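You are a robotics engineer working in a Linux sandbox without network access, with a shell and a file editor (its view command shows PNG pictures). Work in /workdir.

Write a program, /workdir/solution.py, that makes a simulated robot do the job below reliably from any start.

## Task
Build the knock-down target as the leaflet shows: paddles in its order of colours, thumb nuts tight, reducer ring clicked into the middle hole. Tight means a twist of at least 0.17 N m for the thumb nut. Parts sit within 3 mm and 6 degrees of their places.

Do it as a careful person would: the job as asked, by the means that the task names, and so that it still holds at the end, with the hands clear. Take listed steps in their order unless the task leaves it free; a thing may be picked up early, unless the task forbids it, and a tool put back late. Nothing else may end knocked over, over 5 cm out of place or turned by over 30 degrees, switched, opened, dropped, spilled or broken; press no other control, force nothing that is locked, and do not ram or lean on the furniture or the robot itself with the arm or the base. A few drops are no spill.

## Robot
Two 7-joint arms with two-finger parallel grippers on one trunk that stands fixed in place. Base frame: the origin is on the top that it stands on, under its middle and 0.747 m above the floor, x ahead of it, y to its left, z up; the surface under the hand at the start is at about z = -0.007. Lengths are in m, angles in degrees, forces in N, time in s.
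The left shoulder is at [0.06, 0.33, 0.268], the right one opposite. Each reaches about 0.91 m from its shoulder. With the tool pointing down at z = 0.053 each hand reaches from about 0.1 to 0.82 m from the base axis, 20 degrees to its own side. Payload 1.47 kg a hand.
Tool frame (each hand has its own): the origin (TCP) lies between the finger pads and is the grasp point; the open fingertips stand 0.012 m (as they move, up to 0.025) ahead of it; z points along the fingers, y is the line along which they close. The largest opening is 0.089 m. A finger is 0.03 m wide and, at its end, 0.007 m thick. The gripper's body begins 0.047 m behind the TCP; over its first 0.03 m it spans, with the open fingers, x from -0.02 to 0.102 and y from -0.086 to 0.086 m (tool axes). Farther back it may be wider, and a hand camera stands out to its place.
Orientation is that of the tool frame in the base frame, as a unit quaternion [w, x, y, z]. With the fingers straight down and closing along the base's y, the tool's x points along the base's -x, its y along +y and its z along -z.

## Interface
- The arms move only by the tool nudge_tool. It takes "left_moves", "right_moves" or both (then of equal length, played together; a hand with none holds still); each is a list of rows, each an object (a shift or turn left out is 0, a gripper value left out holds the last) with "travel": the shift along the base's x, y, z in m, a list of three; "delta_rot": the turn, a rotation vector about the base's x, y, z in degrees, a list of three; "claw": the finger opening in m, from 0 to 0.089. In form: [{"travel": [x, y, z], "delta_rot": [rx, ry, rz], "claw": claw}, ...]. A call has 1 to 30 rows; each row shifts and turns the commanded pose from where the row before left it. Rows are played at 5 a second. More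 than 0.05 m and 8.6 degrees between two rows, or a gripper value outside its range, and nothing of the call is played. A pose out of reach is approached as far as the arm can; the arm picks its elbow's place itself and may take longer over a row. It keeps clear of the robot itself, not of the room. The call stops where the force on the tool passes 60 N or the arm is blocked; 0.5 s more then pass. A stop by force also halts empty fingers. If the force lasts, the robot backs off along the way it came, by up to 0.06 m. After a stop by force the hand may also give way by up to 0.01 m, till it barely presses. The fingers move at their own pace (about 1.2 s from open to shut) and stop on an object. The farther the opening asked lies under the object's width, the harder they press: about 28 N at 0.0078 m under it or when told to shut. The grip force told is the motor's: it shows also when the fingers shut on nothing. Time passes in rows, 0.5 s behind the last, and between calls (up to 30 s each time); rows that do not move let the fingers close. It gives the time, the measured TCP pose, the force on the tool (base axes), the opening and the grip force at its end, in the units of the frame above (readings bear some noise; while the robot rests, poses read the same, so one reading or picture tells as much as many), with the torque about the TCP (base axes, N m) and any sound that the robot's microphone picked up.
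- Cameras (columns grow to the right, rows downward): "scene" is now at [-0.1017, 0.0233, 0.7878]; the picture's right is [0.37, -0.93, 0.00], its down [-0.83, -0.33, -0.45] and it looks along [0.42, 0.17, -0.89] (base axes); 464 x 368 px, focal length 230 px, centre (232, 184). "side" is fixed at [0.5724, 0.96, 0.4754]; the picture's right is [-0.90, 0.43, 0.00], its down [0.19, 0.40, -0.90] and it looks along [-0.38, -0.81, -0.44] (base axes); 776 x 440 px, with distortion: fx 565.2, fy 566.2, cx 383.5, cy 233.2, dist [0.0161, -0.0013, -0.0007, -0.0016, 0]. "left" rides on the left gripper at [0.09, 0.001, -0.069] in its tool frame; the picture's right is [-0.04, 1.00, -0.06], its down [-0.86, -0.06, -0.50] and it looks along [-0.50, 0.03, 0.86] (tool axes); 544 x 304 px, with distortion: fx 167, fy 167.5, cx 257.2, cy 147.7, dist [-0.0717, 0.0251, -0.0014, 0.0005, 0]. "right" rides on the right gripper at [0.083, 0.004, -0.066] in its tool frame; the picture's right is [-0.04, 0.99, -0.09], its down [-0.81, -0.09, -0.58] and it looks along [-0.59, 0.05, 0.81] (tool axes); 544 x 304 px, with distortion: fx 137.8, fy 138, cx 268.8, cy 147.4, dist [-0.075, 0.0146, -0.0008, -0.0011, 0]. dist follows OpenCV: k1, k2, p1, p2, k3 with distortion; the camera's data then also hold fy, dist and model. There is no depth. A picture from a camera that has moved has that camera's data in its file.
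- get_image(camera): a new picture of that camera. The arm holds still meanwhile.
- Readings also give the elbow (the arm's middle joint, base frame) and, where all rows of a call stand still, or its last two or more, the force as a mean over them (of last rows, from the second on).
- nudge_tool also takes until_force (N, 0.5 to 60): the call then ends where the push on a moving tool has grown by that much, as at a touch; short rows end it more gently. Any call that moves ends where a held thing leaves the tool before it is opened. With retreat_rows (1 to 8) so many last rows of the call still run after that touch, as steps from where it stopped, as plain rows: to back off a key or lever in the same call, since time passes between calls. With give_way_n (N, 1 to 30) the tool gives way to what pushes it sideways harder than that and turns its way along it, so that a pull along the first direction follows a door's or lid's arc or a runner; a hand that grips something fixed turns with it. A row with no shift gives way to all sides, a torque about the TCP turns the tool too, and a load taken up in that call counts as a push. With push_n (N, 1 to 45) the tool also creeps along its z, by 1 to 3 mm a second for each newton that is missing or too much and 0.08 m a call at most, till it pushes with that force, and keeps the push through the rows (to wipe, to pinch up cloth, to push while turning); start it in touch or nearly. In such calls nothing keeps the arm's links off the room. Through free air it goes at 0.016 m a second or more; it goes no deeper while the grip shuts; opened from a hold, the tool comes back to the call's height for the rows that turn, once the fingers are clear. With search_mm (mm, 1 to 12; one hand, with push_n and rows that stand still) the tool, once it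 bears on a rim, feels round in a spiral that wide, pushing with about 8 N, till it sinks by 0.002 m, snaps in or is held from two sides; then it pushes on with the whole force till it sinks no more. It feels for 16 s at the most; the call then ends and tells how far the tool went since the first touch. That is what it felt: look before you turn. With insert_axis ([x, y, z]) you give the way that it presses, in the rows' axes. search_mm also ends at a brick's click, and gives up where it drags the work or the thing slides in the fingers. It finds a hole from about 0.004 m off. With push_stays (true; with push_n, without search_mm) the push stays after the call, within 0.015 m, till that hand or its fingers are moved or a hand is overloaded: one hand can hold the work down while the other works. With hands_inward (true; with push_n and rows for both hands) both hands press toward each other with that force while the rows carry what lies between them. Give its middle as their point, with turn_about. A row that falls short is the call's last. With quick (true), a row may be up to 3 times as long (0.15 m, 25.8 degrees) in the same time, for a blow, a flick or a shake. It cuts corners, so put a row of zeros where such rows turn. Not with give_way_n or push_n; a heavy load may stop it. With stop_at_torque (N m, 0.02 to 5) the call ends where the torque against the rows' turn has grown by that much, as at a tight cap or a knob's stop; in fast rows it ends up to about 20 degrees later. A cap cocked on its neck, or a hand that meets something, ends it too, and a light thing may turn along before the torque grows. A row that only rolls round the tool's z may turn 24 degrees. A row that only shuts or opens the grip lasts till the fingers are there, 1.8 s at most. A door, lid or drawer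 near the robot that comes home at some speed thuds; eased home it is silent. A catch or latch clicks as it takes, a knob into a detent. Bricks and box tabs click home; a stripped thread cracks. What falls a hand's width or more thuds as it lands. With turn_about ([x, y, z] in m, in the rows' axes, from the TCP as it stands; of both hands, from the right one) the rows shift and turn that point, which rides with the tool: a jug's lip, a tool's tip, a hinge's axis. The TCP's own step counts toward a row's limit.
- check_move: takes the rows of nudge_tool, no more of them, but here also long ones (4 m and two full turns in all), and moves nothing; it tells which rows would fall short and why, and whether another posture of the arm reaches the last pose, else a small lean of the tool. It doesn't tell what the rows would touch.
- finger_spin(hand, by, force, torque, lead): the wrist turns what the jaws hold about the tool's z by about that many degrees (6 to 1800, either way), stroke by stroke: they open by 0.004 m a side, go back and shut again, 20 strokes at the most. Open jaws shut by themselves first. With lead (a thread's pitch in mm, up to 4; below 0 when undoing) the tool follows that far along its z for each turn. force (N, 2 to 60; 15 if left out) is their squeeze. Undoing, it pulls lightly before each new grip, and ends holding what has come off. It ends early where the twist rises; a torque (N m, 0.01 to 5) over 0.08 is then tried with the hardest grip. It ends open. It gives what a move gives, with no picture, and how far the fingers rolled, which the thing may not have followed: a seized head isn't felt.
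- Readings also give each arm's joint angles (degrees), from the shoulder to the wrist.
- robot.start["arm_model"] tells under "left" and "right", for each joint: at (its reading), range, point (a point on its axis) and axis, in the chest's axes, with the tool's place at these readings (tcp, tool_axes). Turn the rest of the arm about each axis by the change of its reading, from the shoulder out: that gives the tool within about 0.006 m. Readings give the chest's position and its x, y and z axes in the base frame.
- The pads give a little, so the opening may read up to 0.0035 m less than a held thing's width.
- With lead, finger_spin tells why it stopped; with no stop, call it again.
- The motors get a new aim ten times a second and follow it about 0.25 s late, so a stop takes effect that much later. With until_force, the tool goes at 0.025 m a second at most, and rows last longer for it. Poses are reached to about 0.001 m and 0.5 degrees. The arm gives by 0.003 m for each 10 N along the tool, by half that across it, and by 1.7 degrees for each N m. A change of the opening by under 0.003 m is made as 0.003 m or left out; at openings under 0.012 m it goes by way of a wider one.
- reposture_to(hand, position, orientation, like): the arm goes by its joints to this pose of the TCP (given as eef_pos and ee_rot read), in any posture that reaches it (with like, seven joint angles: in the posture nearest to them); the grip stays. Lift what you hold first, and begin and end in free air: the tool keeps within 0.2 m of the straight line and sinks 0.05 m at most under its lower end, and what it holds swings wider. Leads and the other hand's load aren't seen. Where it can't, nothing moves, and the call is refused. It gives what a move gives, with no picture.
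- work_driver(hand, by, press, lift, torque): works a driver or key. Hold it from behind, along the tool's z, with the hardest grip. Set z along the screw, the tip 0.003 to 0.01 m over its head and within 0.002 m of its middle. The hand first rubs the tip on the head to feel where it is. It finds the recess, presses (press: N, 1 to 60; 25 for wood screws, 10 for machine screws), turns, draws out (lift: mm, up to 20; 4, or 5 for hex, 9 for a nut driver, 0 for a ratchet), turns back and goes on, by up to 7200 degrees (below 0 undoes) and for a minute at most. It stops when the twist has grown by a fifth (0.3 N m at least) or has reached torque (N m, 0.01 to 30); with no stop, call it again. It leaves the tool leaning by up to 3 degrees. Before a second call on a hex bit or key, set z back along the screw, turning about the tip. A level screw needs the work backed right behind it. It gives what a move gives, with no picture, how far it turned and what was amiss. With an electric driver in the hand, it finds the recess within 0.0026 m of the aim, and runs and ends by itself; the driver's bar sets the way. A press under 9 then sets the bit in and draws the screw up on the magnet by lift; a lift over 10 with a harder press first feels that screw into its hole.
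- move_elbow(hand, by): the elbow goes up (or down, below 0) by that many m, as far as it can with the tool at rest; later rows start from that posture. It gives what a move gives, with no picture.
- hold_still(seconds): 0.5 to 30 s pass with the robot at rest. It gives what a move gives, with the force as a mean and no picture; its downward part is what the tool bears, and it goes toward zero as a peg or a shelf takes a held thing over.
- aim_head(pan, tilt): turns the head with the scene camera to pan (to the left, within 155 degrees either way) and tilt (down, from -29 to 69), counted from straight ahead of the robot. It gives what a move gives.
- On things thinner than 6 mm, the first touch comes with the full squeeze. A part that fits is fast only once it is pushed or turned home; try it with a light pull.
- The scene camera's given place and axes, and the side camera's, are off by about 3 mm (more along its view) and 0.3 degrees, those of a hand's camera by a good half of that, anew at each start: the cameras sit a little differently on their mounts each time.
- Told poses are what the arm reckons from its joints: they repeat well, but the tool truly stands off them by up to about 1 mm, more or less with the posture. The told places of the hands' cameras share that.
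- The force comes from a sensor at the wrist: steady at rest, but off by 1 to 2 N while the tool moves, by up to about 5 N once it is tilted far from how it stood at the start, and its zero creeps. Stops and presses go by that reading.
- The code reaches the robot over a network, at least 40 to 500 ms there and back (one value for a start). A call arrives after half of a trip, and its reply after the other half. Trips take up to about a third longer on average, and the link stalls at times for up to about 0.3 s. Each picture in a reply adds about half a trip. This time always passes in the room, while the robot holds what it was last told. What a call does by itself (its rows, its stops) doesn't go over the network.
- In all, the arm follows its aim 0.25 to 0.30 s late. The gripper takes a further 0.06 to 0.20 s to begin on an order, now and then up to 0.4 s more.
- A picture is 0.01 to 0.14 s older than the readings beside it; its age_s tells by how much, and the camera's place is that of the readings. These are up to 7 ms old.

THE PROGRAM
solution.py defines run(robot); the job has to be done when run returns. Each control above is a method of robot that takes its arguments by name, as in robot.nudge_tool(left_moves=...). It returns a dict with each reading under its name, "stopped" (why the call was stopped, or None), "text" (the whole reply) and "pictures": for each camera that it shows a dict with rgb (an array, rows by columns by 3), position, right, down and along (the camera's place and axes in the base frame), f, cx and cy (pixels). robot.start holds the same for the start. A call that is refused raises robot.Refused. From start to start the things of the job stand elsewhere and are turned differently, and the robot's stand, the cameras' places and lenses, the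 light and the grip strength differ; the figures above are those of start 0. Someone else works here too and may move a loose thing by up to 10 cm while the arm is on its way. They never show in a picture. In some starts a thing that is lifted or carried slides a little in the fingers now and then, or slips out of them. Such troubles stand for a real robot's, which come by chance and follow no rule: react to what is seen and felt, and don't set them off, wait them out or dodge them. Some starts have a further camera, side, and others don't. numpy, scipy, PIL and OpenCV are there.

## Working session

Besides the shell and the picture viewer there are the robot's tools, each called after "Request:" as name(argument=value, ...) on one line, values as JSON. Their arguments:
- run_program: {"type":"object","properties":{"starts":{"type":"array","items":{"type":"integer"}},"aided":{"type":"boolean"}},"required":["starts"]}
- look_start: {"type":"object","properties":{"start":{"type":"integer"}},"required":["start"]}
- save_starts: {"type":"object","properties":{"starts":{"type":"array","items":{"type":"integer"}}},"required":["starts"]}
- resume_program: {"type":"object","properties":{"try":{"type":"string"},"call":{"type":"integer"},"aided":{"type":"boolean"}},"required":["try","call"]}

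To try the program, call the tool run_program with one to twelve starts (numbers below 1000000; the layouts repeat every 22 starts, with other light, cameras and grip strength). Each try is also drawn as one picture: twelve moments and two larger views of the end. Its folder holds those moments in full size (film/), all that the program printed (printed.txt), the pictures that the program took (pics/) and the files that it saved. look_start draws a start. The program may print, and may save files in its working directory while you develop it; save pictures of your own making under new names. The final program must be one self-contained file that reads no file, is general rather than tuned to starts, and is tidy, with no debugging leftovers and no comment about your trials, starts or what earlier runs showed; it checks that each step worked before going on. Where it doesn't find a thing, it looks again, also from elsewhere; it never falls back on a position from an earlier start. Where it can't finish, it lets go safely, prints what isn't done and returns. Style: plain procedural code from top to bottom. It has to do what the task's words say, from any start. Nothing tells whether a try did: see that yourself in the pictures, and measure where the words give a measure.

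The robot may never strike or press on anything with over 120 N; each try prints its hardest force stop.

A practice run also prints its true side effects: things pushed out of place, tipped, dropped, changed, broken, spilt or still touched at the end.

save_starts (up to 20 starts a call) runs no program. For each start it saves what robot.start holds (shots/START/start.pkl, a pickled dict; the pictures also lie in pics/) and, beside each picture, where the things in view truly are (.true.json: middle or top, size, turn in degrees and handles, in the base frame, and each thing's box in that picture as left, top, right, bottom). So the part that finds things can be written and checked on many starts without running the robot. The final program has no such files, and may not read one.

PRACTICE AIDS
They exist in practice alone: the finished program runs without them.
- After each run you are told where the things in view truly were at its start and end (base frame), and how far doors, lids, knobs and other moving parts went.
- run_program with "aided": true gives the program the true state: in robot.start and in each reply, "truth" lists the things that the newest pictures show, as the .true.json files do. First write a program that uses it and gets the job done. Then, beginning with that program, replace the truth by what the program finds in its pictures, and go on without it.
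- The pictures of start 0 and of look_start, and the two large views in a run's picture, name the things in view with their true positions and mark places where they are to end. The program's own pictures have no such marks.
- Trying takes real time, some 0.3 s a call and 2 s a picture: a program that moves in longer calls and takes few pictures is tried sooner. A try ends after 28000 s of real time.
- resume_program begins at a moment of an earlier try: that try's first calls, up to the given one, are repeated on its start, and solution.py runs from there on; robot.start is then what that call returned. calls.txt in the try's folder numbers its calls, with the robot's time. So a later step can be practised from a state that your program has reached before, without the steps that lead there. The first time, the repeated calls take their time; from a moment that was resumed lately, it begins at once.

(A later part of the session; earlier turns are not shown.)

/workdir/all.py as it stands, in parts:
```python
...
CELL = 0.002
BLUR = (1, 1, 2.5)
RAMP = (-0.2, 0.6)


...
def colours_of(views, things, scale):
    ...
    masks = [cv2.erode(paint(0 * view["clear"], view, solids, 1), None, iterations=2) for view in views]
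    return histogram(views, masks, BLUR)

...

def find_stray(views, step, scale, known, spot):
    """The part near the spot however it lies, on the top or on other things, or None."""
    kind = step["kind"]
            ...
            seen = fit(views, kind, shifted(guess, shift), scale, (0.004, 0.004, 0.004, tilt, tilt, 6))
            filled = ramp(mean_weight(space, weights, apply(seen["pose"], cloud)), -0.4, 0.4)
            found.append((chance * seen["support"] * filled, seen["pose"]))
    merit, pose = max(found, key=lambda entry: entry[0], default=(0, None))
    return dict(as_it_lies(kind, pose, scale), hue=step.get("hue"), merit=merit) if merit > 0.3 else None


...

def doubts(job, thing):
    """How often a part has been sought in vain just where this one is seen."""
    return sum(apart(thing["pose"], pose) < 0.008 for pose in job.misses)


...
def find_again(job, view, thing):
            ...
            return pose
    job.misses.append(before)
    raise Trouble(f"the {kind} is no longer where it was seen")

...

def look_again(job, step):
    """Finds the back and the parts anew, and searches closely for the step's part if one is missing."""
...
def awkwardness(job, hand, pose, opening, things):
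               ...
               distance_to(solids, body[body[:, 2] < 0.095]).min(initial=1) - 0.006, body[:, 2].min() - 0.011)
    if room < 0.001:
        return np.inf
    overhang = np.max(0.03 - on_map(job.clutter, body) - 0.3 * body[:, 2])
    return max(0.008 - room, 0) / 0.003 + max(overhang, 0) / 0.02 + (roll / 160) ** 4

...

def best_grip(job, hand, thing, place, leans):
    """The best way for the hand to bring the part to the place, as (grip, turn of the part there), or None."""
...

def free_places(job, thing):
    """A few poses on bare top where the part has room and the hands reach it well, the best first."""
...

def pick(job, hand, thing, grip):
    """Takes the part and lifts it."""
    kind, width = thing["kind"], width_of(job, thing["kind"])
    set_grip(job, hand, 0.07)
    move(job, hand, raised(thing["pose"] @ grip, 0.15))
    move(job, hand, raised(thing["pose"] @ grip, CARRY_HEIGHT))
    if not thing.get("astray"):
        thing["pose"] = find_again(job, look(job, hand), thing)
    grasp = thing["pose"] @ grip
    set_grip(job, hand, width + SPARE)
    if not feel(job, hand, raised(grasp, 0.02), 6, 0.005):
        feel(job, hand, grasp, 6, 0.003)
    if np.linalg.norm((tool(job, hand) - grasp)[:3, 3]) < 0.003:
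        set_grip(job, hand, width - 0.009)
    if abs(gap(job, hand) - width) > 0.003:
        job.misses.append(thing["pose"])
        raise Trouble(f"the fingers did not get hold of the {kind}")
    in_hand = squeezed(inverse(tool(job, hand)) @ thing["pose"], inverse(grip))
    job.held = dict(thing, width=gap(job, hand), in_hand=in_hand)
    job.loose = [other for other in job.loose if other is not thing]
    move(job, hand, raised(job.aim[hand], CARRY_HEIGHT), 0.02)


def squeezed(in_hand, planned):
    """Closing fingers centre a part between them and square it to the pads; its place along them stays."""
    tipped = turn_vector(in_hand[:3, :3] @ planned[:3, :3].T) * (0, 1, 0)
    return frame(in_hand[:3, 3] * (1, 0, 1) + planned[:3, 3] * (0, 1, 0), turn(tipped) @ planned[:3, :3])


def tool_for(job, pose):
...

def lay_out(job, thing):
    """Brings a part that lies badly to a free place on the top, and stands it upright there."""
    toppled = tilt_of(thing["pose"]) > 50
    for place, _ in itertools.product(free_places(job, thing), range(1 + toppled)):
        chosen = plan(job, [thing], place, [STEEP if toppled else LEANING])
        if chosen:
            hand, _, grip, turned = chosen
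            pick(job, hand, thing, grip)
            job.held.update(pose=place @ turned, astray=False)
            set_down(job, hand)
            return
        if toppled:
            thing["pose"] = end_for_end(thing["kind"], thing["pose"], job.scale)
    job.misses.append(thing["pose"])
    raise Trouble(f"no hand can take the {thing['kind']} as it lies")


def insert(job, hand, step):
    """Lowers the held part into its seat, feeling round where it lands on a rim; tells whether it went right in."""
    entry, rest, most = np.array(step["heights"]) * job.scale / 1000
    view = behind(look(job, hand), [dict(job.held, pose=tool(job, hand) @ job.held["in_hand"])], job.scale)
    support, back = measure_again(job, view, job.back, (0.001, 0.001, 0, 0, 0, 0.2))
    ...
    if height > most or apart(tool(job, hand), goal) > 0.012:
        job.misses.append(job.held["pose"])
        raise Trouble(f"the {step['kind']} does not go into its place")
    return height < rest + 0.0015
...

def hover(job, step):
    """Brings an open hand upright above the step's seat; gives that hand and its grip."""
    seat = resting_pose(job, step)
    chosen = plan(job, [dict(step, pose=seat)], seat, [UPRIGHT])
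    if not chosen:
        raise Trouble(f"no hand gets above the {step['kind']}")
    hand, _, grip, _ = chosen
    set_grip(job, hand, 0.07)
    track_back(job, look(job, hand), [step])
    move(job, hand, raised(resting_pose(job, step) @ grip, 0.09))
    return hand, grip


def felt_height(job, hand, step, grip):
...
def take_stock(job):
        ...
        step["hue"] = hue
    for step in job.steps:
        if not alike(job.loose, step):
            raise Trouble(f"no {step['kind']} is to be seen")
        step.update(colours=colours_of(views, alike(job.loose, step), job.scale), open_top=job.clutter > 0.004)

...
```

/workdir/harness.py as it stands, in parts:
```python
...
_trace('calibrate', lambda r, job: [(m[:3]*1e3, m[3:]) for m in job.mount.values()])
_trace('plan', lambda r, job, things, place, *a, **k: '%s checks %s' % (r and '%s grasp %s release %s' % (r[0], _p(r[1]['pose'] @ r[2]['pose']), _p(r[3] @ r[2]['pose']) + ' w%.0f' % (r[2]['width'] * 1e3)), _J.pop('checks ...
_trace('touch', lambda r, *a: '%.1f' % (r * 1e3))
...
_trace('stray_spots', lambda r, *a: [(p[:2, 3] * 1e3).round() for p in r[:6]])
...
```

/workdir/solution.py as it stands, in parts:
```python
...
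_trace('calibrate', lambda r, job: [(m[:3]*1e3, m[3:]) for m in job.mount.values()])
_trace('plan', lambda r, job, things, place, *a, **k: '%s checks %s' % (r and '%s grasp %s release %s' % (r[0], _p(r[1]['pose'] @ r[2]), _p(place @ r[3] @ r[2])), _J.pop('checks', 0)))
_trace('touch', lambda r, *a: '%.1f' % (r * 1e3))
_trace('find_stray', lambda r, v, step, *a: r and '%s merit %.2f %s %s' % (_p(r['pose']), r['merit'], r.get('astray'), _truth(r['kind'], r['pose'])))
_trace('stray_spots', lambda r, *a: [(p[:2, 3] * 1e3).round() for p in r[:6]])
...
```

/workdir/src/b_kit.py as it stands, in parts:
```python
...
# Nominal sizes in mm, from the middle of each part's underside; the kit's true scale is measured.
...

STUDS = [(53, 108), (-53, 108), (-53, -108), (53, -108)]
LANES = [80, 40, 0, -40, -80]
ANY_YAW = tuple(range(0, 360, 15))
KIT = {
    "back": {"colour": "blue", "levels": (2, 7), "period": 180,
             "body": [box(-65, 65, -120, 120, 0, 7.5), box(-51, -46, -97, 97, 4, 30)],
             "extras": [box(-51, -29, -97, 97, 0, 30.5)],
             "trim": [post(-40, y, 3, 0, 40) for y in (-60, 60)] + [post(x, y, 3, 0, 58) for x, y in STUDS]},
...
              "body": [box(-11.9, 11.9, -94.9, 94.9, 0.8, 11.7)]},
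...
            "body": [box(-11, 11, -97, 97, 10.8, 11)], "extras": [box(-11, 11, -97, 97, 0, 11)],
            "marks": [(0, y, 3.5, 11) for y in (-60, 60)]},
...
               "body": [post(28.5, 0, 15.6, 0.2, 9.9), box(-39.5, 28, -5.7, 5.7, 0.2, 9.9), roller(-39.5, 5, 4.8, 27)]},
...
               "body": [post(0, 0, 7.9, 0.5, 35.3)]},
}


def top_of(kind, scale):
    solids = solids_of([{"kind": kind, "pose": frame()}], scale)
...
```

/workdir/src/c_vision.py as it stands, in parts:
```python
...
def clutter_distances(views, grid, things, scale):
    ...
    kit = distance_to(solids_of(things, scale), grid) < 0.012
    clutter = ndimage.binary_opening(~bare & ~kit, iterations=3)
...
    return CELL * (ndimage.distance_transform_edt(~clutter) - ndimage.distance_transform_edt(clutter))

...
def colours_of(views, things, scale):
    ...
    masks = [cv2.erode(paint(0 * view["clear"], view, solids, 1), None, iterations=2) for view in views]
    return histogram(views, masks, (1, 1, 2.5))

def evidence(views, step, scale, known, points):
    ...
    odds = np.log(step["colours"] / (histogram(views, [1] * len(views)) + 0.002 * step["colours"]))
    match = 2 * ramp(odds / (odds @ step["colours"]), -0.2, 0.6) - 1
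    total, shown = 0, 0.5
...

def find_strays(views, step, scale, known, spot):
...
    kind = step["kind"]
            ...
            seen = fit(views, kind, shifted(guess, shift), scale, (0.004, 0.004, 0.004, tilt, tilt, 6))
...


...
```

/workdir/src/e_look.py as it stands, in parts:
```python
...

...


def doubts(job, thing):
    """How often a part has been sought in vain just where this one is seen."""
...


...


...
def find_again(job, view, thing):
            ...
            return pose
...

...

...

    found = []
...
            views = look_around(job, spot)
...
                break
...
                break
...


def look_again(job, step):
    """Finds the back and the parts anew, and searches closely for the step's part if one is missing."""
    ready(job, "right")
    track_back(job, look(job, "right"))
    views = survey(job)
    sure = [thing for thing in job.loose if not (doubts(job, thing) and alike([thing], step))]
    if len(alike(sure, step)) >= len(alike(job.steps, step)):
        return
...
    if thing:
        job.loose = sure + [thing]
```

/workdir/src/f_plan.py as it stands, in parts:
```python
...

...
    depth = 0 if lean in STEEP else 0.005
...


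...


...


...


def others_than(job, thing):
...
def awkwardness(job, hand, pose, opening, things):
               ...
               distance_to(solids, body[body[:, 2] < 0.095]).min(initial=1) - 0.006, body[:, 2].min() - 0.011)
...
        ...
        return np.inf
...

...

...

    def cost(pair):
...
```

View /workdir/v/a.png

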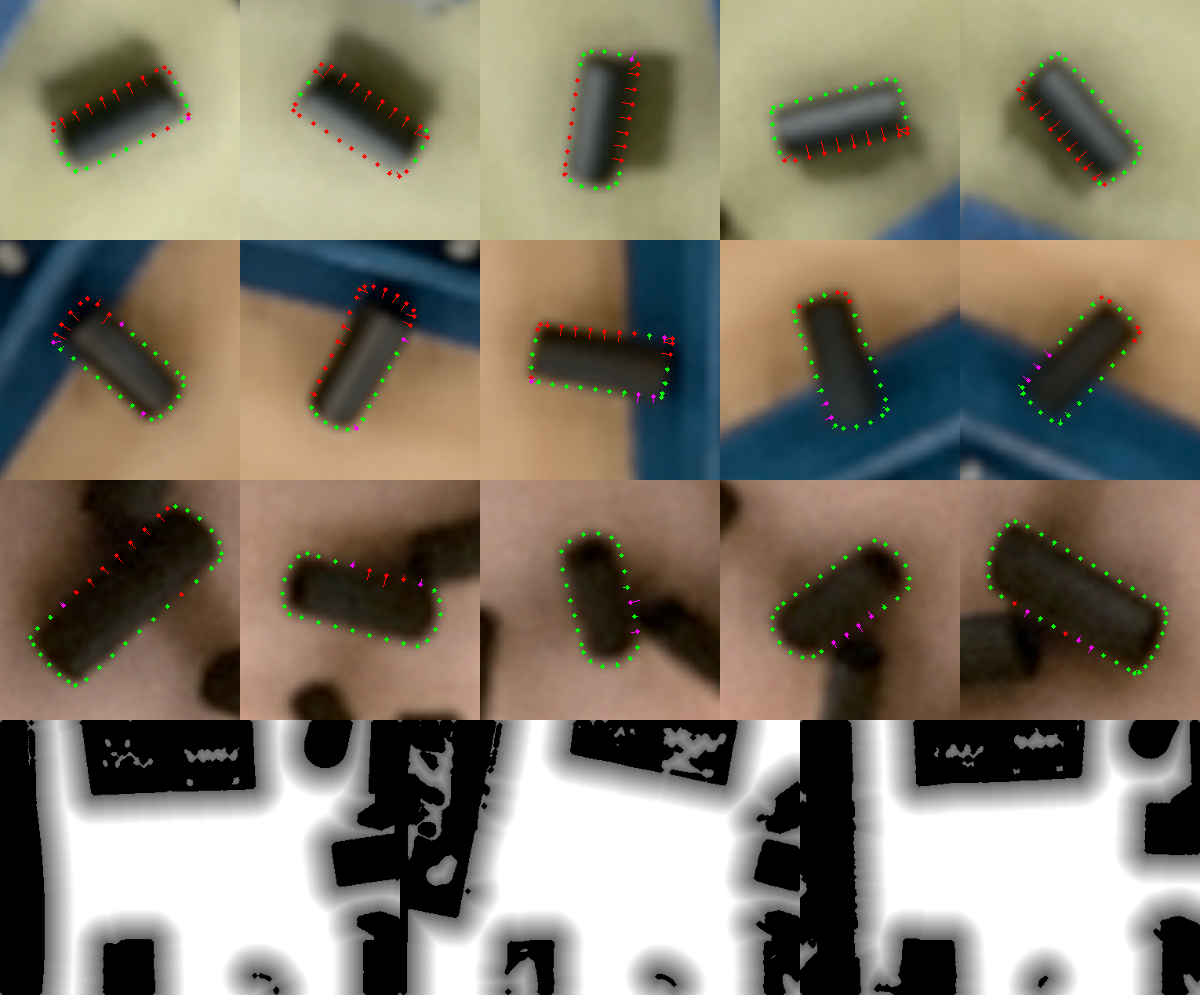

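```bash
cd /workdir && rm -rf src_v2 && cp -r src src_v2 && cat > /tmp/e.py <<'EOF'
import sys; sys.path.insert(0,'/workdir')
from ed import *
import re
s=open('src/b_kit.py').read()
a=s.index('# body:'); b=s.index('def top_of')
s=s[:a]+'''# colour and levels: the part's colour, and two heights at which it shows;
# period: the turn after which the part looks the same, 0 for a round one;
# grip: where along x the fingers close, how high their tips stay, the width there, how far aside they may close;
# yaws: the tool's yaws on the part; body: what makes the silhouette; extras: what else is in a hand's way;
# trim: the same, but of another colour; marks: dark circles (x, y, radius, z); bore: the radius of a middle hole.

STUDS = [(53, 108), (-53, 108), (-53, -108), (53, -108)]
LANES = [80, 40, 0, -40, -80]
ANY_YAW = tuple(range(0, 360, 15))
KIT = {
    "back": {"colour": "blue", "levels": (2, 7), "period": 180,
             "body": [box(-65, 65, -120, 120, 0, 7.5), box(-51, -46, -97, 97, 4, 30)],
             "extras": [box(-51, -29, -97, 97, 0, 30.5)],
             "trim": [post(-40, y, 3, 0, 40) for y in (-60, 60)] + [post(x, y, 3, 0, 58) for x, y in STUDS]},
    "plate": {"colour": "pale", "levels": (3, 3), "period": 360, "grip": (-8, 6, 12, 15), "yaws": (-90, 90),
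              "body": [box(-65, 65, -120, 120, 2.8, 3)], "extras": [box(-65, 65, -120, 120, 0, 3)],
              "trim": [box(-14, -2, -33, 33, 0, 22)], "marks": [(28, y, 17.2, 3) for y in LANES]},
    "strip": {"colour": "green", "levels": (3, 11), "period": 180, "grip": (0, 4, 24, 40), "yaws": (-90, 90),
              "body": [box(-11.9, 11.9, -94.9, 94.9, 0.8, 11.7)]},
    "bar": {"colour": "pale", "levels": (11, 11), "period": 180, "grip": (0, 2, 22, 35), "yaws": (-90, 90),
            "body": [box(-11, 11, -97, 97, 10.8, 11)], "extras": [box(-11, 11, -97, 97, 0, 11)],
            "marks": [(0, y, 3.5, 11) for y in (-60, 60)]},
    "paddle": {"colour": "warm", "levels": (3, 9), "period": 360, "grip": (-8, 2, 12.2, 6), "yaws": (0, 180),
               "body": [post(28.5, 0, 15.6, 0.2, 9.9), box(-39.5, 28, -5.7, 5.7, 0.2, 9.9), roller(-39.5, 5, 4.8, 27)]},
    "ring": {"colour": "purple", "levels": (9, 15), "period": 0, "grip": (0, 8.5, 33.6, 9), "yaws": ANY_YAW,
             "body": [post(0, 0, 16.7, 6.5, 16), post(0, 0, 13, 0, 6.5)], "extras": [post(0, 0, 15, 0, 17.6)],
             "bore": 10},
    "nut": {"colour": "warm", "levels": (12, 16), "period": 0, "grip": (0, 4, 24.2, 9), "yaws": ANY_YAW,
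            "body": [post(0, 0, 11.6, 1, 15.8)], "bore": 5},
    "spacer": {"colour": "dark", "levels": (5, 30), "period": 0, "grip": (0, 20, 16, 9), "yaws": ANY_YAW,
               "body": [post(0, 0, 7.9, 0.5, 35.3)]},
}


'''+s[b:]
open('src/b_kit.py','w').write(s)

sub('BLUR = (1, 1, 2.5)\nRAMP = (-0.2, 0.6)\n','')
sub('masks, BLUR)','masks, (1, 1, 2.5))'); sub('*RAMP','-0.2, 0.6')
sub('''    clutter = ndimage.binary_opening(~bare & ~kit, iterations=3)
''','''    clutter = ndimage.binary_opening(~bare & ~kit, iterations=3)
    clutter |= ndimage.binary_closing(clutter, iterations=10)
''')
sub('''    """The part near the spot however it lies, on the top or on other things, or None."""''','''    """The ways in which the part may be lying near the spot, on the top or on other things, each with its merit."""''')
sub('def find_stray(','def find_strays(')
sub('''            filled = ramp(mean_weight(space, weights, apply(seen["pose"], cloud)), -0.4, 0.4)
            found.append((chance * seen["support"] * filled, seen["pose"]))
    merit, pose = max(found, key=lambda entry: entry[0], default=(0, None))
    return dict(as_it_lies(kind, pose, scale), hue=step.get("hue"), merit=merit) if merit > 0.3 else None
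''','''            filled = ramp(mean_weight(space, weights, apply(seen["pose"], cloud)), -0.5, 0.2)
            found.append(dict(as_it_lies(kind, seen["pose"], scale), hue=step.get("hue"),
                              merit=chance * seen["support"] * filled))
    return found
''')
sub('''def doubts(job, thing):
    """How often a part has been sought in vain just where this one is seen."""
    return sum(apart(thing["pose"], pose) < 0.008 for pose in job.misses)
''','''def middle_of(job, thing):
    return thing["pose"] @ frame((0, 0, top_of(thing["kind"], job.scale) / 2))


def doubts(job, thing):
    """How often a part has been sought in vain just where this one is seen."""
    return sum(apart(middle_of(job, thing), pose) < 0.006 for pose in job.misses)


def missed(job, thing, message):
    """The trouble of a part that is not as it was seen; its place is noted as doubtful."""
    job.misses.append(middle_of(job, thing))
    return Trouble(message)
''')
sub('''    job.misses.append(before)
    raise Trouble(f"the {kind} is no longer where it was seen")''','''    raise missed(job, thing, f"the {kind} is no longer where it was seen")''')
sub('''        job.misses.append(job.held["pose"])
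        raise Trouble(f"the {step['kind']} does not go into its place")''','''        raise missed(job, job.held, f"the {step['kind']} does not go into its place")''')
subfn('look_again','''
def search_closely(job, step, known, spots):
    """The step's part as close views of the spots show it, or None."""
    def merit(thing):
        return thing["merit"] * 0.8 ** min(doubts(job, thing), 3)

    found = []
    for spot in spots:
        for _ in range(2):
            views = look_around(job, spot)
            near = find_strays(views, step, job.scale, known, spot) if len(views) > 1 else []
            if not near:
                break
            found.append(max(near, key=merit))
            if merit(found[-1]) > 0.6:
                return found[-1]
            if apart(found[-1]["pose"], spot) < 0.06:
                break
            spot = found[-1]["pose"]
    return max((thing for thing in found if merit(thing) > 0.25), key=merit, default=None)


def look_again(job, step):
    """Finds the back and the parts anew, and searches closely for the step's part if one is missing."""
    ready(job, "right")
    track_back(job, look(job, "right"))
    views = survey(job)
    sure = [thing for thing in job.loose if not (doubts(job, thing) and alike([thing], step))]
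    if len(alike(sure, step)) >= len(alike(job.steps, step)):
        return
    spots = stray_spots(views, step, job.scale, assembly(job) + sure, TOP)[:3]
    if job.lost is not None:
        spots.sort(key=lambda spot: apart(spot, job.lost) > 0.15)
        spots.insert(int(bool(spots) and apart(spots[0], job.lost) <= 0.15), job.lost)
    thing = search_closely(job, step, assembly(job) + sure, spots)
    if thing:
        job.loose = sure + [thing]
''')
sub('open_top=job.clutter > 0.004)','open_top=open_top)')
sub('''    for step in job.steps:
        if not alike(job.loose, step):''','''    open_top = (job.clutter > 0.004) & (TOP[..., 0] > 0.06)
    for step in job.steps:
        if not alike(job.loose, step):''')

# ---- grips
subfn('grip_on','''
def grip_at(point, width, yaw, lean, aside):
    """A grip on a point of a part, with the tool's pose in the part's frame."""
    depth = 0 if lean in STEEP else 0.005
    pose = tool_at(point, yaw) @ frame((aside, 0, 0), turn((0, lean, 0))) @ frame((0, 0, depth - fingertip(width)))
    return {"pose": pose, "width": width, "yaw": yaw, "style": (lean, aside), "cost": abs(lean) / 12 + (aside != 0)}


def grips_on(job, kind, leans, sides=(0,)):
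    """The ways to grip a part from above."""
    x, tips, width, aside = np.array(KIT[kind]["grip"]) * job.scale / 1000
    heights = {lean: max(tips, 0.002 + 0.015 * abs(np.sin(np.radians(lean)))) + 0.005 for lean in leans}
    return [grip_at((x, 0, heights[lean]), width, yaw, lean, side * aside)
            for yaw, lean, side in itertools.product(KIT[kind]["yaws"], leans, sides)]


def on_its_side(job, kind):
    """The pose of a round part that lies along x with its middle over the origin."""
    return frame((-top_of(kind, job.scale) / 2, 0, width_of(job, kind) / 2), turn((0, 90, 0)))


def side_grips(job, kind):
    """The ways to grip a round part that lies on its side: across it, or by its ends."""
    across, length, grips = width_of(job, kind), top_of(kind, job.scale), []
    for yaw, lean, aside, high in itertools.product((0, 90, 180, 270), (0, 15, -15), (0, 0.009, -0.009), (0, 1)):
        width, lift = (length, 0.007) if yaw % 180 else (across, 0.003)
        grip = grip_at((0, 0, across / 2 + high * lift), width, yaw, lean, aside)
        grips.append(dict(grip, pose=inverse(on_its_side(job, kind)) @ grip["pose"], style=len(grips),
                          cost=grip["cost"] + high))
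    return grips
''')
sub('''    if room < 0.001:
        return np.inf
    overhang = np.max(0.03 - on_map(job.clutter, body) - 0.3 * body[:, 2])
''','''    from_clutter = on_map(job.clutter, body)
    if room < 0.001 or np.min(from_clutter + 0.5 * body[:, 2]) < 0.005:
        return np.inf
    overhang = np.max(0.03 - from_clutter - 0.3 * body[:, 2])
''')
subfn('best_grip','''
def best_grip(job, hand, thing, place, grips):
    """The best way for the hand to bring the part to the place, as (grip, turn of the part there), or None."""
    others, period = others_than(job, thing), KIT[thing["kind"]]["period"] or 15
    poses, costs = {}, {}
    for k, grip in enumerate(grips):
        for end, part in (("grasp", thing["pose"]), ("release", place)):
            pose = poses[end, k] = part @ grip["pose"]
            costs[end, k] = awkwardness(job, hand, pose, grip["width"] + SPARE, others) + grip["cost"]
        costs["release", k] -= 5 * pose[:2, 0] @ (job.back - place)[:2, 3]

    def cost(pair):
        return sum(costs[end] for end in pair) + np.ptp([wrist_roll(hand, poses[end]) for end in pair]) / 240

    @functools.lru_cache(None)
    def reached(*ends):
        return in_reach(job, hand, way_through(*[poses[end] for end in ends]))

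    pairs = [(("grasp", i), ("release", k)) for (i, first), (k, second) in itertools.product(enumerate(grips), repeat=2)
             if first["style"] == second["style"] and (second["yaw"] - first["yaw"]) % period == 0]
    for grasp, release in sorted((pair for pair in pairs if cost(pair) < np.inf), key=cost):
        if reached(grasp) and reached(release) and reached(grasp, release):
            return grips[grasp[1]], flat(0, 0, 0, grips[release[1]]["yaw"] - grips[grasp[1]]["yaw"])
    return None
''')
subfn('plan','''
def plan(job, things, places, grips):
    """Readies a hand that can bring one of the parts to one of the places; gives (hand, part, grip, pose) or None."""
    def effort(hand, thing, place):
        return (strain(hand, thing["pose"], place) + (hand != job.hand) + 2 * apart(thing["pose"], places[0])
                + 5 * doubts(job, thing))

    trips = list(itertools.product(things, places))
    for hand in sorted(SIDES, key=lambda hand: min((effort(hand, *trip) for trip in trips), default=0)):
        choice = sorted((trip for trip in trips if effort(hand, *trip) < np.inf), key=lambda trip: effort(hand, *trip))
        if choice:
            ready(job, hand)
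        for thing, place in choice:
            best = best_grip(job, hand, thing, place, grips)
            if best:
                return hand, thing, best[0], place @ best[1]
    return None
''')
subfn('free_places','''
def free_places(job, thing, turns, enough=0.06):
    """A few level poses on bare top where the part has room and the hands reach it well, the best first."""
    room = np.minimum(job.clutter, distance_to(solids_of(others_than(job, thing), job.scale), TOP))
    room = np.minimum(room, TOP[..., 0] - 0.09)
    cloud = points_on(solids_of([dict(thing, pose=frame())], job.scale), 0.02)
    yaw = yaw_of(thing["pose"] @ flat(0, 0, 0, 90)) - 90
    rated = []
    for spot, turned in itertools.product(TOP[::10, ::10].reshape(-1, 3), turns):
        pose = flat(*spot, yaw + turned)
        clear, strains = on_map(room, apply(pose, cloud)).min(), [strain(hand, pose) for hand in SIDES]
        if clear > 0.008 and min(strains) < 1:
            rated.append((min(sum(strains), 2) + 3 * apart(pose, thing["pose"]) - 60 * min(clear, enough), pose))
    places = []
    for _, pose in sorted(rated, key=lambda entry: entry[0]):
        if len(places) < 3 and all(apart(pose, other) > 0.06 for other in places):
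            places.append(pose)
    return places
''')
subfn('pick','''
def pick(job, hand, thing, grip):
    """Takes the part and lifts it."""
    kind, width, spare, short = thing["kind"], grip["width"], SPARE, 0.003
    set_grip(job, hand, 0.07)
    move(job, hand, raised(thing["pose"] @ grip["pose"], 0.15))
    move(job, hand, raised(thing["pose"] @ grip["pose"], CARRY_HEIGHT))
    if thing.get("astray"):
        others, short = others_than(job, thing), 0.006
        seen = fit([behind(look(job, hand), others, job.scale)], kind, thing["pose"], job.scale, LEVEL_FIT)
        if seen["support"] > 0.6:
            thing["pose"] = seen["pose"]
        spare = min((SPARE, 0.02, 0.03), key=lambda spare: awkwardness(
            job, hand, thing["pose"] @ grip["pose"], width + spare, others) - 30 * spare)
    else:
        thing["pose"] = find_again(job, look(job, hand), thing)
    grasp = thing["pose"] @ grip["pose"]
    set_grip(job, hand, width + spare)
    if not feel(job, hand, raised(grasp, 0.02), 6, 0.005):
        feel(job, hand, grasp, 6, 0.003)
    if np.linalg.norm((tool(job, hand) - grasp)[:3, 3]) < short:
        set_grip(job, hand, width - 0.009)
    if abs(gap(job, hand) - width) > 0.003:
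        raise missed(job, thing, f"the fingers did not get hold of the {kind}")
    in_hand = squeezed(inverse(tool(job, hand)) @ thing["pose"], inverse(grip["pose"]))
    job.held = dict(thing, width=gap(job, hand), in_hand=in_hand)
    job.loose = [other for other in job.loose if other is not thing]
    move(job, hand, raised(job.aim[hand], CARRY_HEIGHT), 0.02)
''')
subfn('lay_out','''
def lay_out(job, thing):
    """Brings a part that lies badly to a free place; a toppled one is stood up there, or else left on its side."""
    kind, toppled = thing["kind"], tilt_of(thing["pose"]) > 50
    job.loose = [other for other in job.loose if other is not thing]
    places = free_places(job, thing, (0, 90, -90) if KIT[kind]["period"] else (0,))
    if toppled:
        reversed_thing = dict(thing, pose=end_for_end(kind, thing["pose"], job.scale))
        chosen = plan(job, [thing, reversed_thing], places[:2], grips_on(job, kind, STEEP))
        if not KIT[kind]["period"] and (not chosen or doubts(job, thing) % 2):
            places = [place @ on_its_side(job, kind) for place in free_places(job, thing, (30, -30), 0.14)]
            chosen = plan(job, [thing], places, side_grips(job, kind))
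    else:
        chosen = plan(job, [thing], places, grips_on(job, kind, LEANING, (0, 1, -1)))
    if not chosen:
        raise missed(job, thing, f"no hand can take the {kind} as it lies")
    hand, thing, grip, place = chosen
    pick(job, hand, thing, grip)
    job.held.update(pose=place, astray=tilt_of(place) > 50)
    set_down(job, hand)
''')
subfn('bring','''
def plan_step(job, step):
    """Like plan, for bringing one of the step's parts to its seat."""
    kind, seat = step["kind"], job.back @ frame(np.array(step["place"]) * job.scale / 1000)
    for leans in [LEANING] if kind == "spacer" else [UPRIGHT, LEANING]:
        chosen = plan(job, alike(job.loose, step), [seat], grips_on(job, kind, leans))
        if chosen:
            return chosen
    return None


def bring(job, step):
    """Takes the step's part from the top to its seat; tells whether it plainly sits there."""
    if not alike(job.loose, step):
        raise Trouble(f"no loose {step['kind']} is to be seen")
    for _ in range(4):
        strays = [thing for thing in job.loose if thing.get("astray")]
        chosen = None if strays else plan_step(job, step)
        if chosen:
            break
        lay_out(job, min(strays or alike(job.loose, step), key=lambda thing: doubts(job, thing)))
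    else:
        raise Trouble(f"no hand can bring the {step['kind']} to its place")
    hand, thing, grip, place = chosen
    before = job.back
    if not track_back(job, look(job, hand)) or apart(job.back, before) > 0.01:
        raise Trouble("the back is no longer where it was")
    pick(job, hand, thing, grip)
    carry(job, hand, job.back @ inverse(before) @ place)
    step["seat"] = inverse(before) @ place
    went_in = insert(job, hand, step)
    let_go(job, hand)
    return went_in and seen_seated(job, hand, step, 0.6, 0.0025)
''')
subfn('hover','''
def hover(job, step):
    """Brings an open hand upright above the step's seat; gives that hand and the tool's pose on the part."""
    seat = raised(resting_pose(job, step), 0.015 * (step["kind"] == "spacer"))
    chosen = plan(job, [dict(step, pose=seat)], [seat], grips_on(job, step["kind"], UPRIGHT))
    if not chosen:
        raise Trouble(f"no hand gets above the {step['kind']}")
    hand, _, grip, _ = chosen
    set_grip(job, hand, 0.07)
    track_back(job, look(job, hand), [step])
    move(job, hand, raised(resting_pose(job, step) @ grip["pose"], 0.09))
    return hand, grip["pose"]
''')
sub("""_p(r[1]['pose'] @ r[2]), _p(place @ r[3] @ r[2])), _J""","""_p(r[1]['pose'] @ r[2]['pose']), _p(r[3] @ r[2]['pose']) + ' w%.0f' % (r[2]['width'] * 1e3)), _J""")
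sub("""_trace('find_stray', lambda r, v, step, *a: r and '%s merit %.2f %s %s' % (_p(r['pose']), r['merit'], r.get('astray'), _truth(r['kind'], r['pose'])))""",
"""_trace('find_strays', lambda R, v, step, *a: ['%s merit %.2f %s %s' % (_p(middle_of(_J['job'], r)), r['merit'], r.get('astray'), _truth(r['kind'], r['pose'])) for r in sorted(R, key=lambda r: -r['merit'])[:1]])""")
EOF
python /tmp/e.py && python lint.py; sed -i "s/^CALL=.*/CALL=lambda V,st,s,known,spot,cl: max(find_strays(V,st,s,known,spot),key=lambda t:t['merit'],default=None)/; s/open_top=cl>.004/open_top=(cl>.004)\&(TOP[...,0]>.06)/" bench.py; python mock.py | tail -18
```

```text
unused set()
long [403, 591, 944, 1048] 1613
spacer 0.8
  way right [231. -32.] [] [178. -66.] 0.0
  way right [165. 248.] [array([240., 118.])] [278. 124.] 0.0
spacer 1.4
  way right [200. -60.] [array([380.,  99.])] [375. 137.] 0.0
spacer 0.7
  way left [264. 462.] [] [305. 229.] 0.0
plate 0.0
  way left [414. 339.] [] [348. 335.] 0.0
nut 0.4
  way right [435. 189.] [array([383., 383.]), array([245., 364.])] [250. 322.] 0.0
nut 0.4
  way right [425. 133.] [array([422., 101.]), array([283.,  82.])] [278. 124.] 0.0
nut 0.4
  way left [426. 296.] [array([416., 143.])] [375. 137.] 0.0
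nut 0.4
  way left [ 410. -112.] [array([427.,  97.]), array([407., 243.])] [338. 233.] 0.0
ring 0.3
```

```bash
cd /workdir && sh mode.sh A; cat > ev.sh <<'EOF'
# ev.sh RUN [from to]: key events
W=300 sh lg.sh $1 ${2:-0} ${3:-99999} | grep -E 'DROP|!!!|find_stray|stray_spots|= plan|lay_out|Traceback|Error' | grep -vE 'plan (left|right) grasp (\[[^]]*\]).*release \2' | sed 's/array//g; s/[()]//g; s/\., / /g' | uniq -f1 | awk '{if ($0 ~ /plan None/) {n++; next} if (n) {printf "(%d x plan None) ", n; n=0} print}' | cut -c1-${W:-135}
EOF
```

```text
(no output)
```

Request:
run_program(starts=[23,27,28,30,32,35], aided=true)

```text
start 23: the program ran to its end; ended at 833 s after 493 calls; force stops 0; side effects: none; picture: runs/022_start23/film.png
truly, at the start (base frame, m): target back middle [0.297, 0.209, 0.025], turned -87.0 degrees; buffer strip middle [0.476, 0.213, 0.001], turned -91.0 degrees; yellow paddle middle [0.135, 0.045, 0.0], turned -75.0 degrees; orange paddle middle [0.261, -0.042, 0.0], turned 80.0 degrees; red paddle middle [0.273, -0.111, 0.0], turned -69.0 degrees; orange paddle middle [0.368, 0.016, 0.0], turned 95.0 degrees; yellow paddle middle [0.383, -0.072, 0.0], turned -96.0 degrees; keeper bar middle [0.487, -0.039, 0.0], turned -81.0 degrees; spacer middle [0.183, 0.266, 0.013], turned -142.0 degrees; spacer middle [0.199, 0.169, 0.013], turned 179.0 degrees; spacer middle [0.135, 0.191, 0.013], turned 158.0 degrees; spacer middle [0.225, 0.034, 0.013], turned 178.0 degrees; face plate middle [0.27, 0.428, 0.006], turned -2.0 degrees; thumb nut middle [0.432, 0.295, 0.003], turned 174.0 degrees; thumb nut middle [0.409, 0.227, 0.003], turned -174.0 degrees; thumb nut middle [0.41, 0.136, 0.003], turned -160.0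 degrees
truly, at the end (base frame, m): target back middle [0.297, 0.209, 0.025], turned -87.0 degrees; buffer strip middle [0.476, 0.213, 0.001], turned -91.0 degrees; yellow paddle middle [0.135, 0.045, 0.0], turned -75.0 degrees; orange paddle middle [0.261, -0.042, 0.0], turned 80.0 degrees; red paddle middle [0.273, -0.111, 0.0], turned -69.0 degrees; orange paddle middle [0.368, 0.016, 0.0], turned 95.0 degrees; yellow paddle middle [0.383, -0.072, 0.0], turned -96.0 degrees; keeper bar middle [0.487, -0.039, 0.0], turned -81.0 degrees; spacer middle [0.237, 0.32, 0.022], turned 179.0 degrees; spacer middle [0.247, 0.093, 0.022], turned 171.0 degrees; spacer middle [0.135, 0.191, 0.013], turned 158.0 degrees; spacer middle [0.347, 0.326, 0.022], turned -136.0 degrees; face plate middle [0.27, 0.428, 0.006], turned -2.0 degrees; thumb nut middle [0.432, 0.295, 0.003], turned 174.0 degrees; thumb nut middle [0.409, 0.227, 0.003], turned -174.0 degrees; thumb nut middle [0.41, 0.136, 0.003], turned -160.0 degrees
Trying again: the robot refused nudge_tool: row 1 steps farther than a row can; nothing moved.
Trying again: the robot refused nudge_tool: row 1 steps farther than a row can; nothing moved.
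Trying again: the robot refused nudge_tool: row 1 steps farther than a row can; nothing moved.
Trying again: the robot refused nudge_tool: row 1 steps farther than a row can; nothing moved.
Trying again: the robot refused nudge_tool: row 1 steps farther than a row can; nothing moved.
Trying again: the robot refused nudge_tool: row 1 steps farther than a row can; nothing moved.
Trying again: the robot refused nudge_tool: row 1 steps farther than a row can; nothing moved.
Giving up: the robot refused nudge_tool: row 1 steps farther than a row can; nothing moved. Not done: spacer, plate, nut, nut, nut, nut, ring.
/workdir/runs/022_start23 {'spacer': 1} calls 485 clock 832.4 real 568 cpu 106

start 27: the program ran to its end; ended at 354 s after 255 calls; force stops 0; side effects: none; picture: runs/022_start27/film.png
truly, at the start (base frame, m): target back middle [0.296, 0.241, 0.024], turned -76.0 degrees; buffer strip middle [0.478, 0.175, 0.001], turned -78.0 degrees; yellow paddle middle [0.245, -0.061, 0.0], turned -83.0 degrees; orange paddle middle [0.257, -0.16, 0.0], turned 144.0 degrees; red paddle middle [0.136, 0.083, 0.0], turned -47.0 degrees; orange paddle middle [0.396, 0.065, 0.0], turned 114.0 degrees; yellow paddle middle [0.28, 0.044, 0.0], turned -94.0 degrees; keeper bar middle [0.533, -0.044, 0.001], turned -72.0 degrees; spacer middle [0.146, 0.166, 0.013], turned -156.0 degrees; spacer middle [0.174, 0.291, 0.013], turned -152.0 degrees; spacer middle [0.145, 0.253, 0.013], turned -171.0 degrees; spacer middle [0.167, 0.142, 0.013], turned -135.0 degrees; face plate middle [0.323, 0.451, 0.006], turned 9.0 degrees; thumb nut middle [0.406, 0.324, 0.003], turned 170.0 degrees; thumb nut middle [0.414, -0.094, 0.003], turned 175.0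 degrees; thumb nut middle [0.41, 0.207, 0.003], turned -157.0 degrees
truly, at the end (base frame, m): target back middle [0.295, 0.241, 0.024], turned -76.0 degrees; buffer strip middle [0.478, 0.175, 0.001], turned -78.0 degrees; yellow paddle middle [0.245, -0.061, 0.0], turned -83.0 degrees; orange paddle middle [0.257, -0.16, 0.0], turned 144.0 degrees; red paddle middle [0.136, 0.083, 0.0], turned -47.0 degrees; orange paddle middle [0.396, 0.065, 0.0], turned 114.0 degrees; yellow paddle middle [0.28, 0.044, 0.0], turned -94.0 degrees; keeper bar middle [0.533, -0.044, 0.001], turned -72.0 degrees; spacer middle [0.371, 0.151, 0.021], turned -174.0 degrees; spacer middle [0.32, 0.356, 0.021], turned 177.0 degrees; spacer middle [0.221, 0.33, 0.021], turned 164.0 degrees; spacer middle [0.271, 0.126, 0.021], turned 180.0 degrees; face plate middle [0.323, 0.451, 0.006], turned 9.0 degrees; thumb nut middle [0.406, 0.324, 0.003], turned 170.0 degrees; thumb nut middle [0.414, -0.094, 0.003], turned 175.0 degrees; thumb nut middle [0.41, 0.207, 0.003], turned -157.0 degrees
The target is built.
/workdir/runs/022_start27 {'spacer': 1} calls 255 clock 353.5 real 266 cpu 31

start 28: the program ran to its end; ended at 520 s after 312 calls; force stops 0; side effects: none; picture: runs/022_start28/film.png
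truly, at the start (base frame, m): target back middle [0.329, 0.189, 0.024], turned -92.0 degrees; buffer strip middle [0.485, 0.144, 0.003], turned -97.0 degrees; yellow paddle middle [0.207, -0.106, 0.002], turned 90.0 degrees; orange paddle middle [0.348, 0.03, 0.002], turned -110.0 degrees; red paddle middle [0.145, 0.003, 0.002], turned 95.0 degrees; orange paddle middle [0.35, -0.078, 0.002], turned -83.0 degrees; yellow paddle middle [0.289, -0.029, 0.002], turned -66.0 degrees; keeper bar middle [0.45, -0.136, 0.003], turned -109.0 degrees; spacer middle [0.206, 0.339, 0.014], turned 174.0 degrees; spacer middle [0.179, 0.222, 0.014], turned 157.0 degrees; spacer middle [0.154, 0.189, 0.014], turned -165.0 degrees; spacer middle [0.226, 0.101, 0.014], turned 174.0 degrees; face plate middle [0.35, 0.434, 0.008], turned -5.0 degrees; thumb nut middle [0.443, 0.263, 0.005], turned 166.0 degrees; thumb nut middle [0.418, 0.218, 0.005], turned 144.0 degrees; thumb nut middle [0.429, 0.126, 0.005], turned 160.0 degrees
truly, at the end (base frame, m): target back middle [0.329, 0.19, 0.024], turned -92.0 degrees; buffer strip middle [0.485, 0.144, 0.003], turned -97.0 degrees; yellow paddle middle [0.207, -0.106, 0.002], turned 90.0 degrees; orange paddle middle [0.348, 0.03, 0.002], turned -110.0 degrees; red paddle middle [0.145, 0.003, 0.002], turned 95.0 degrees; orange paddle middle [0.35, -0.078, 0.002], turned -83.0 degrees; yellow paddle middle [0.289, -0.029, 0.002], turned -66.0 degrees; keeper bar middle [0.45, -0.136, 0.003], turned -109.0 degrees; spacer middle [0.375, 0.088, 0.022], turned 153.0 degrees; spacer middle [0.284, 0.291, 0.022], turned 134.0 degrees; spacer middle [0.277, 0.092, 0.022], turned 173.0 degrees; spacer middle [0.381, 0.287, 0.022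], turned -145.0 degrees; face plate middle [0.35, 0.434, 0.008], turned -5.0 degrees; thumb nut middle [0.443, 0.263, 0.005], turned 166.0 degrees; thumb nut middle [0.418, 0.218, 0.005], turned 144.0 degrees; thumb nut middle [0.429, 0.126, 0.005], turned 160.0 degrees
The target is built.
/workdir/runs/022_start28 {'spacer': 1} calls 312 clock 519.6 real 357 cpu 32

start 30: the program ran to its end; ended at 362 s after 239 calls; force stops 0; side effects: none; picture: runs/022_start30/film.png
truly, at the start (base frame, m): target back middle [0.338, 0.165, 0.03], turned -93.0 degrees; buffer strip middle [0.501, 0.171, 0.006], turned -87.0 degrees; yellow paddle middle [0.169, -0.092, 0.005], turned -113.0 degrees; orange paddle middle [0.322, -0.158, 0.005], turned -74.0 degrees; red paddle middle [0.404, -0.014, 0.005], turned -81.0 degrees; orange paddle middle [0.423, -0.085, 0.005], turned 86.0 degrees; yellow paddle middle [0.297, -0.055, 0.005], turned 108.0 degrees; keeper bar middle [0.51, -0.083, 0.005], turned -88.0 degrees; spacer middle [0.232, 0.242, 0.018], turned 173.0 degrees; spacer middle [0.2, 0.156, 0.018], turned 179.0 degrees; spacer middle [0.225, 0.067, 0.018], turned 165.0 degrees; spacer middle [0.223, 0.011, 0.018], turned 156.0 degrees; face plate middle [0.342, 0.399, 0.011], turned 16.0 degrees; thumb nut middle [0.446, 0.219, 0.008], turned 170.0 degrees; thumb nut middle [0.435, 0.175, 0.008], turned 180.0 degrees; thumb nut middle [0.455, 0.105, 0.008], turned 168.0 degrees
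truly, at the end (base frame, m): target back middle [0.338, 0.165, 0.03], turned -93.0 degrees; buffer strip middle [0.501, 0.171, 0.006], turned -87.0 degrees; yellow paddle middle [0.169, -0.092, 0.005], turned -113.0 degrees; orange paddle middle [0.322, -0.158, 0.005], turned -74.0 degrees; red paddle middle [0.404, -0.014, 0.005], turned -81.0 degrees; orange paddle middle [0.423, -0.085, 0.005], turned 86.0 degrees; yellow paddle middle [0.297, -0.055, 0.005], turned 108.0 degrees; keeper bar middle [0.51, -0.083, 0.005], turned -88.0 degrees; spacer middle [0.289, 0.28, 0.027], turned 135.0 degrees; spacer middle [0.387, 0.049, 0.027], turned 156.0 degrees; spacer middle [0.399, 0.274, 0.027], turned -150.0 degrees; spacer middle [0.277, 0.056, 0.027], turned 158.0 degrees; face plate middle [0.342, 0.399, 0.011], turned 16.0 degrees; thumb nut middle [0.446, 0.219, 0.008], turned 170.0 degrees; thumb nut middle [0.435, 0.175, 0.008], turned 180.0 degrees; thumb nut middle [0.455, 0.105, 0.008], turned 168.0 degrees
The target is built.
/workdir/runs/022_start30 {'spacer': 1} calls 239 clock 361.5 real 260 cpu 32

start 32: the program ran to its end; ended at 353 s after 234 calls; force stops 0; side effects: none; picture: runs/022_start32/film.png
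truly, at the start (base frame, m): target back middle [0.384, 0.089, 0.022], turned -102.0 degrees; buffer strip middle [0.528, 0.047, -0.001], turned -103.0 degrees; yellow paddle middle [0.219, -0.111, -0.002], turned -93.0 degrees; orange paddle middle [0.391, -0.124, -0.002], turned -87.0 degrees; red paddle middle [0.149, 0.042, -0.002], turned 86.0 degrees; orange paddle middle [0.132, -0.174, -0.002], turned 87.0 degrees; yellow paddle middle [0.338, -0.179, -0.002], turned -97.0 degrees; keeper bar middle [0.497, -0.191, -0.001], turned -100.0 degrees; spacer middle [0.256, 0.241, 0.011], turned 156.0 degrees; spacer middle [0.289, 0.212, 0.011], turned -154.0 degrees; spacer middle [0.258, 0.017, 0.011], turned 144.0 degrees; spacer middle [0.165, 0.151, 0.011], turned 133.0 degrees; face plate middle [0.434, 0.348, 0.004], turned -17.0 degrees; thumb nut middle [0.52, 0.182, 0.001], turned 176.0 degrees; thumb nut middle [0.485, 0.121, 0.001], turned 148.0 degrees; thumb nut middle [0.472, 0.014, 0.001], turned 153.0 degrees
truly, at the end (base frame, m): target back middle [0.384, 0.089, 0.022], turned -102.0 degrees; buffer strip middle [0.528, 0.047, -0.001], turned -103.0 degrees; yellow paddle middle [0.219, -0.111, -0.002], turned -93.0 degrees; orange paddle middle [0.391, -0.124, -0.002], turned -87.0 degrees; red paddle middle [0.149, 0.042, -0.002], turned 86.0 degrees; orange paddle middle [0.132, -0.174, -0.002], turned 87.0 degrees; yellow paddle middle [0.338, -0.179, -0.002], turned -97.0 degrees; keeper bar middle [0.497, -0.191, -0.001], turned -100.0 degrees; spacer middle [0.354, 0.205, 0.019], turned 92.0 degrees; spacer middle [0.457, 0.183, 0.019], turned -140.0 degrees; spacer middle [0.311, -0.005, 0.019], turned 128.0 degrees; spacer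 middle [0.414, -0.026, 0.019], turned 91.0 degrees; face plate middle [0.434, 0.348, 0.004], turned -17.0 degrees; thumb nut middle [0.52, 0.182, 0.001], turned 176.0 degrees; thumb nut middle [0.485, 0.121, 0.001], turned 148.0 degrees; thumb nut middle [0.472, 0.014, 0.001], turned 153.0 degrees
The target is built.
/workdir/runs/022_start32 {'spacer': 1} calls 234 clock 353.0 real 272 cpu 32

start 35: the program ran to its end; ended at 335 s after 237 calls; force stops 1, the hardest at 60 N; side effects: none; picture: runs/022_start35/film.png
truly, at the start (base frame, m): target back middle [0.3, 0.165, 0.029], turned -87.0 degrees; buffer strip middle [0.466, 0.205, 0.006], turned -89.0 degrees; yellow paddle middle [0.367, -0.01, 0.005], turned 93.0 degrees; orange paddle middle [0.229, -0.071, 0.005], turned 98.0 degrees; red paddle middle [0.354, -0.071, 0.005], turned -112.0 degrees; orange paddle middle [0.214, -0.008, 0.005], turned -114.0 degrees; yellow paddle middle [0.209, -0.155, 0.005], turned -101.0 degrees; keeper bar middle [0.472, -0.05, 0.005], turned -84.0 degrees; spacer middle [0.18, 0.302, 0.018], turned 180.0 degrees; spacer middle [0.188, 0.208, 0.018], turned 138.0 degrees; spacer middle [0.203, 0.127, 0.018], turned 175.0 degrees; spacer middle [0.157, 0.07, 0.018], turned -174.0 degrees; face plate middle [0.328, 0.406, 0.011], turned -5.0 degrees; thumb nut middle [0.391, 0.262, 0.008], turned -155.0 degrees; thumb nut middle [0.337, -0.155, 0.008], turned -163.0 degrees; thumb nut middle [0.408, 0.153, 0.008], turned 173.0 degrees
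truly, at the end (base frame, m): target back middle [0.3, 0.165, 0.029], turned -87.0 degrees; buffer strip middle [0.466, 0.205, 0.006], turned -89.0 degrees; yellow paddle middle [0.367, -0.01, 0.005], turned 93.0 degrees; orange paddle middle [0.229, -0.071, 0.005], turned 98.0 degrees; red paddle middle [0.354, -0.071, 0.005], turned -112.0 degrees; orange paddle middle [0.214, -0.008, 0.005], turned -114.0 degrees; yellow paddle middle [0.209, -0.155, 0.005], turned -101.0 degrees; keeper bar middle [0.472, -0.05, 0.005], turned -84.0 degrees; spacer middle [0.349, 0.278, 0.026], turned 151.0 degrees; spacer middle [0.241, 0.272, 0.026], turned 104.0 degrees; spacer middle [0.252, 0.052, 0.026], turned 166.0 degrees; spacer middle [0.36, 0.058, 0.026], turned 162.0 degrees; face plate middle [0.328, 0.406, 0.011], turned -5.0 degrees; thumb nut middle [0.391, 0.262, 0.008], turned -155.0 degrees; thumb nut middle [0.337, -0.155, 0.008], turned -163.0 degrees; thumb nut middle [0.408, 0.153, 0.008], turned 173.0 degrees
The target is built.
/workdir/runs/022_start35 {'spacer': 1} calls 237 clock 335.3 real 265 cpu 31
```

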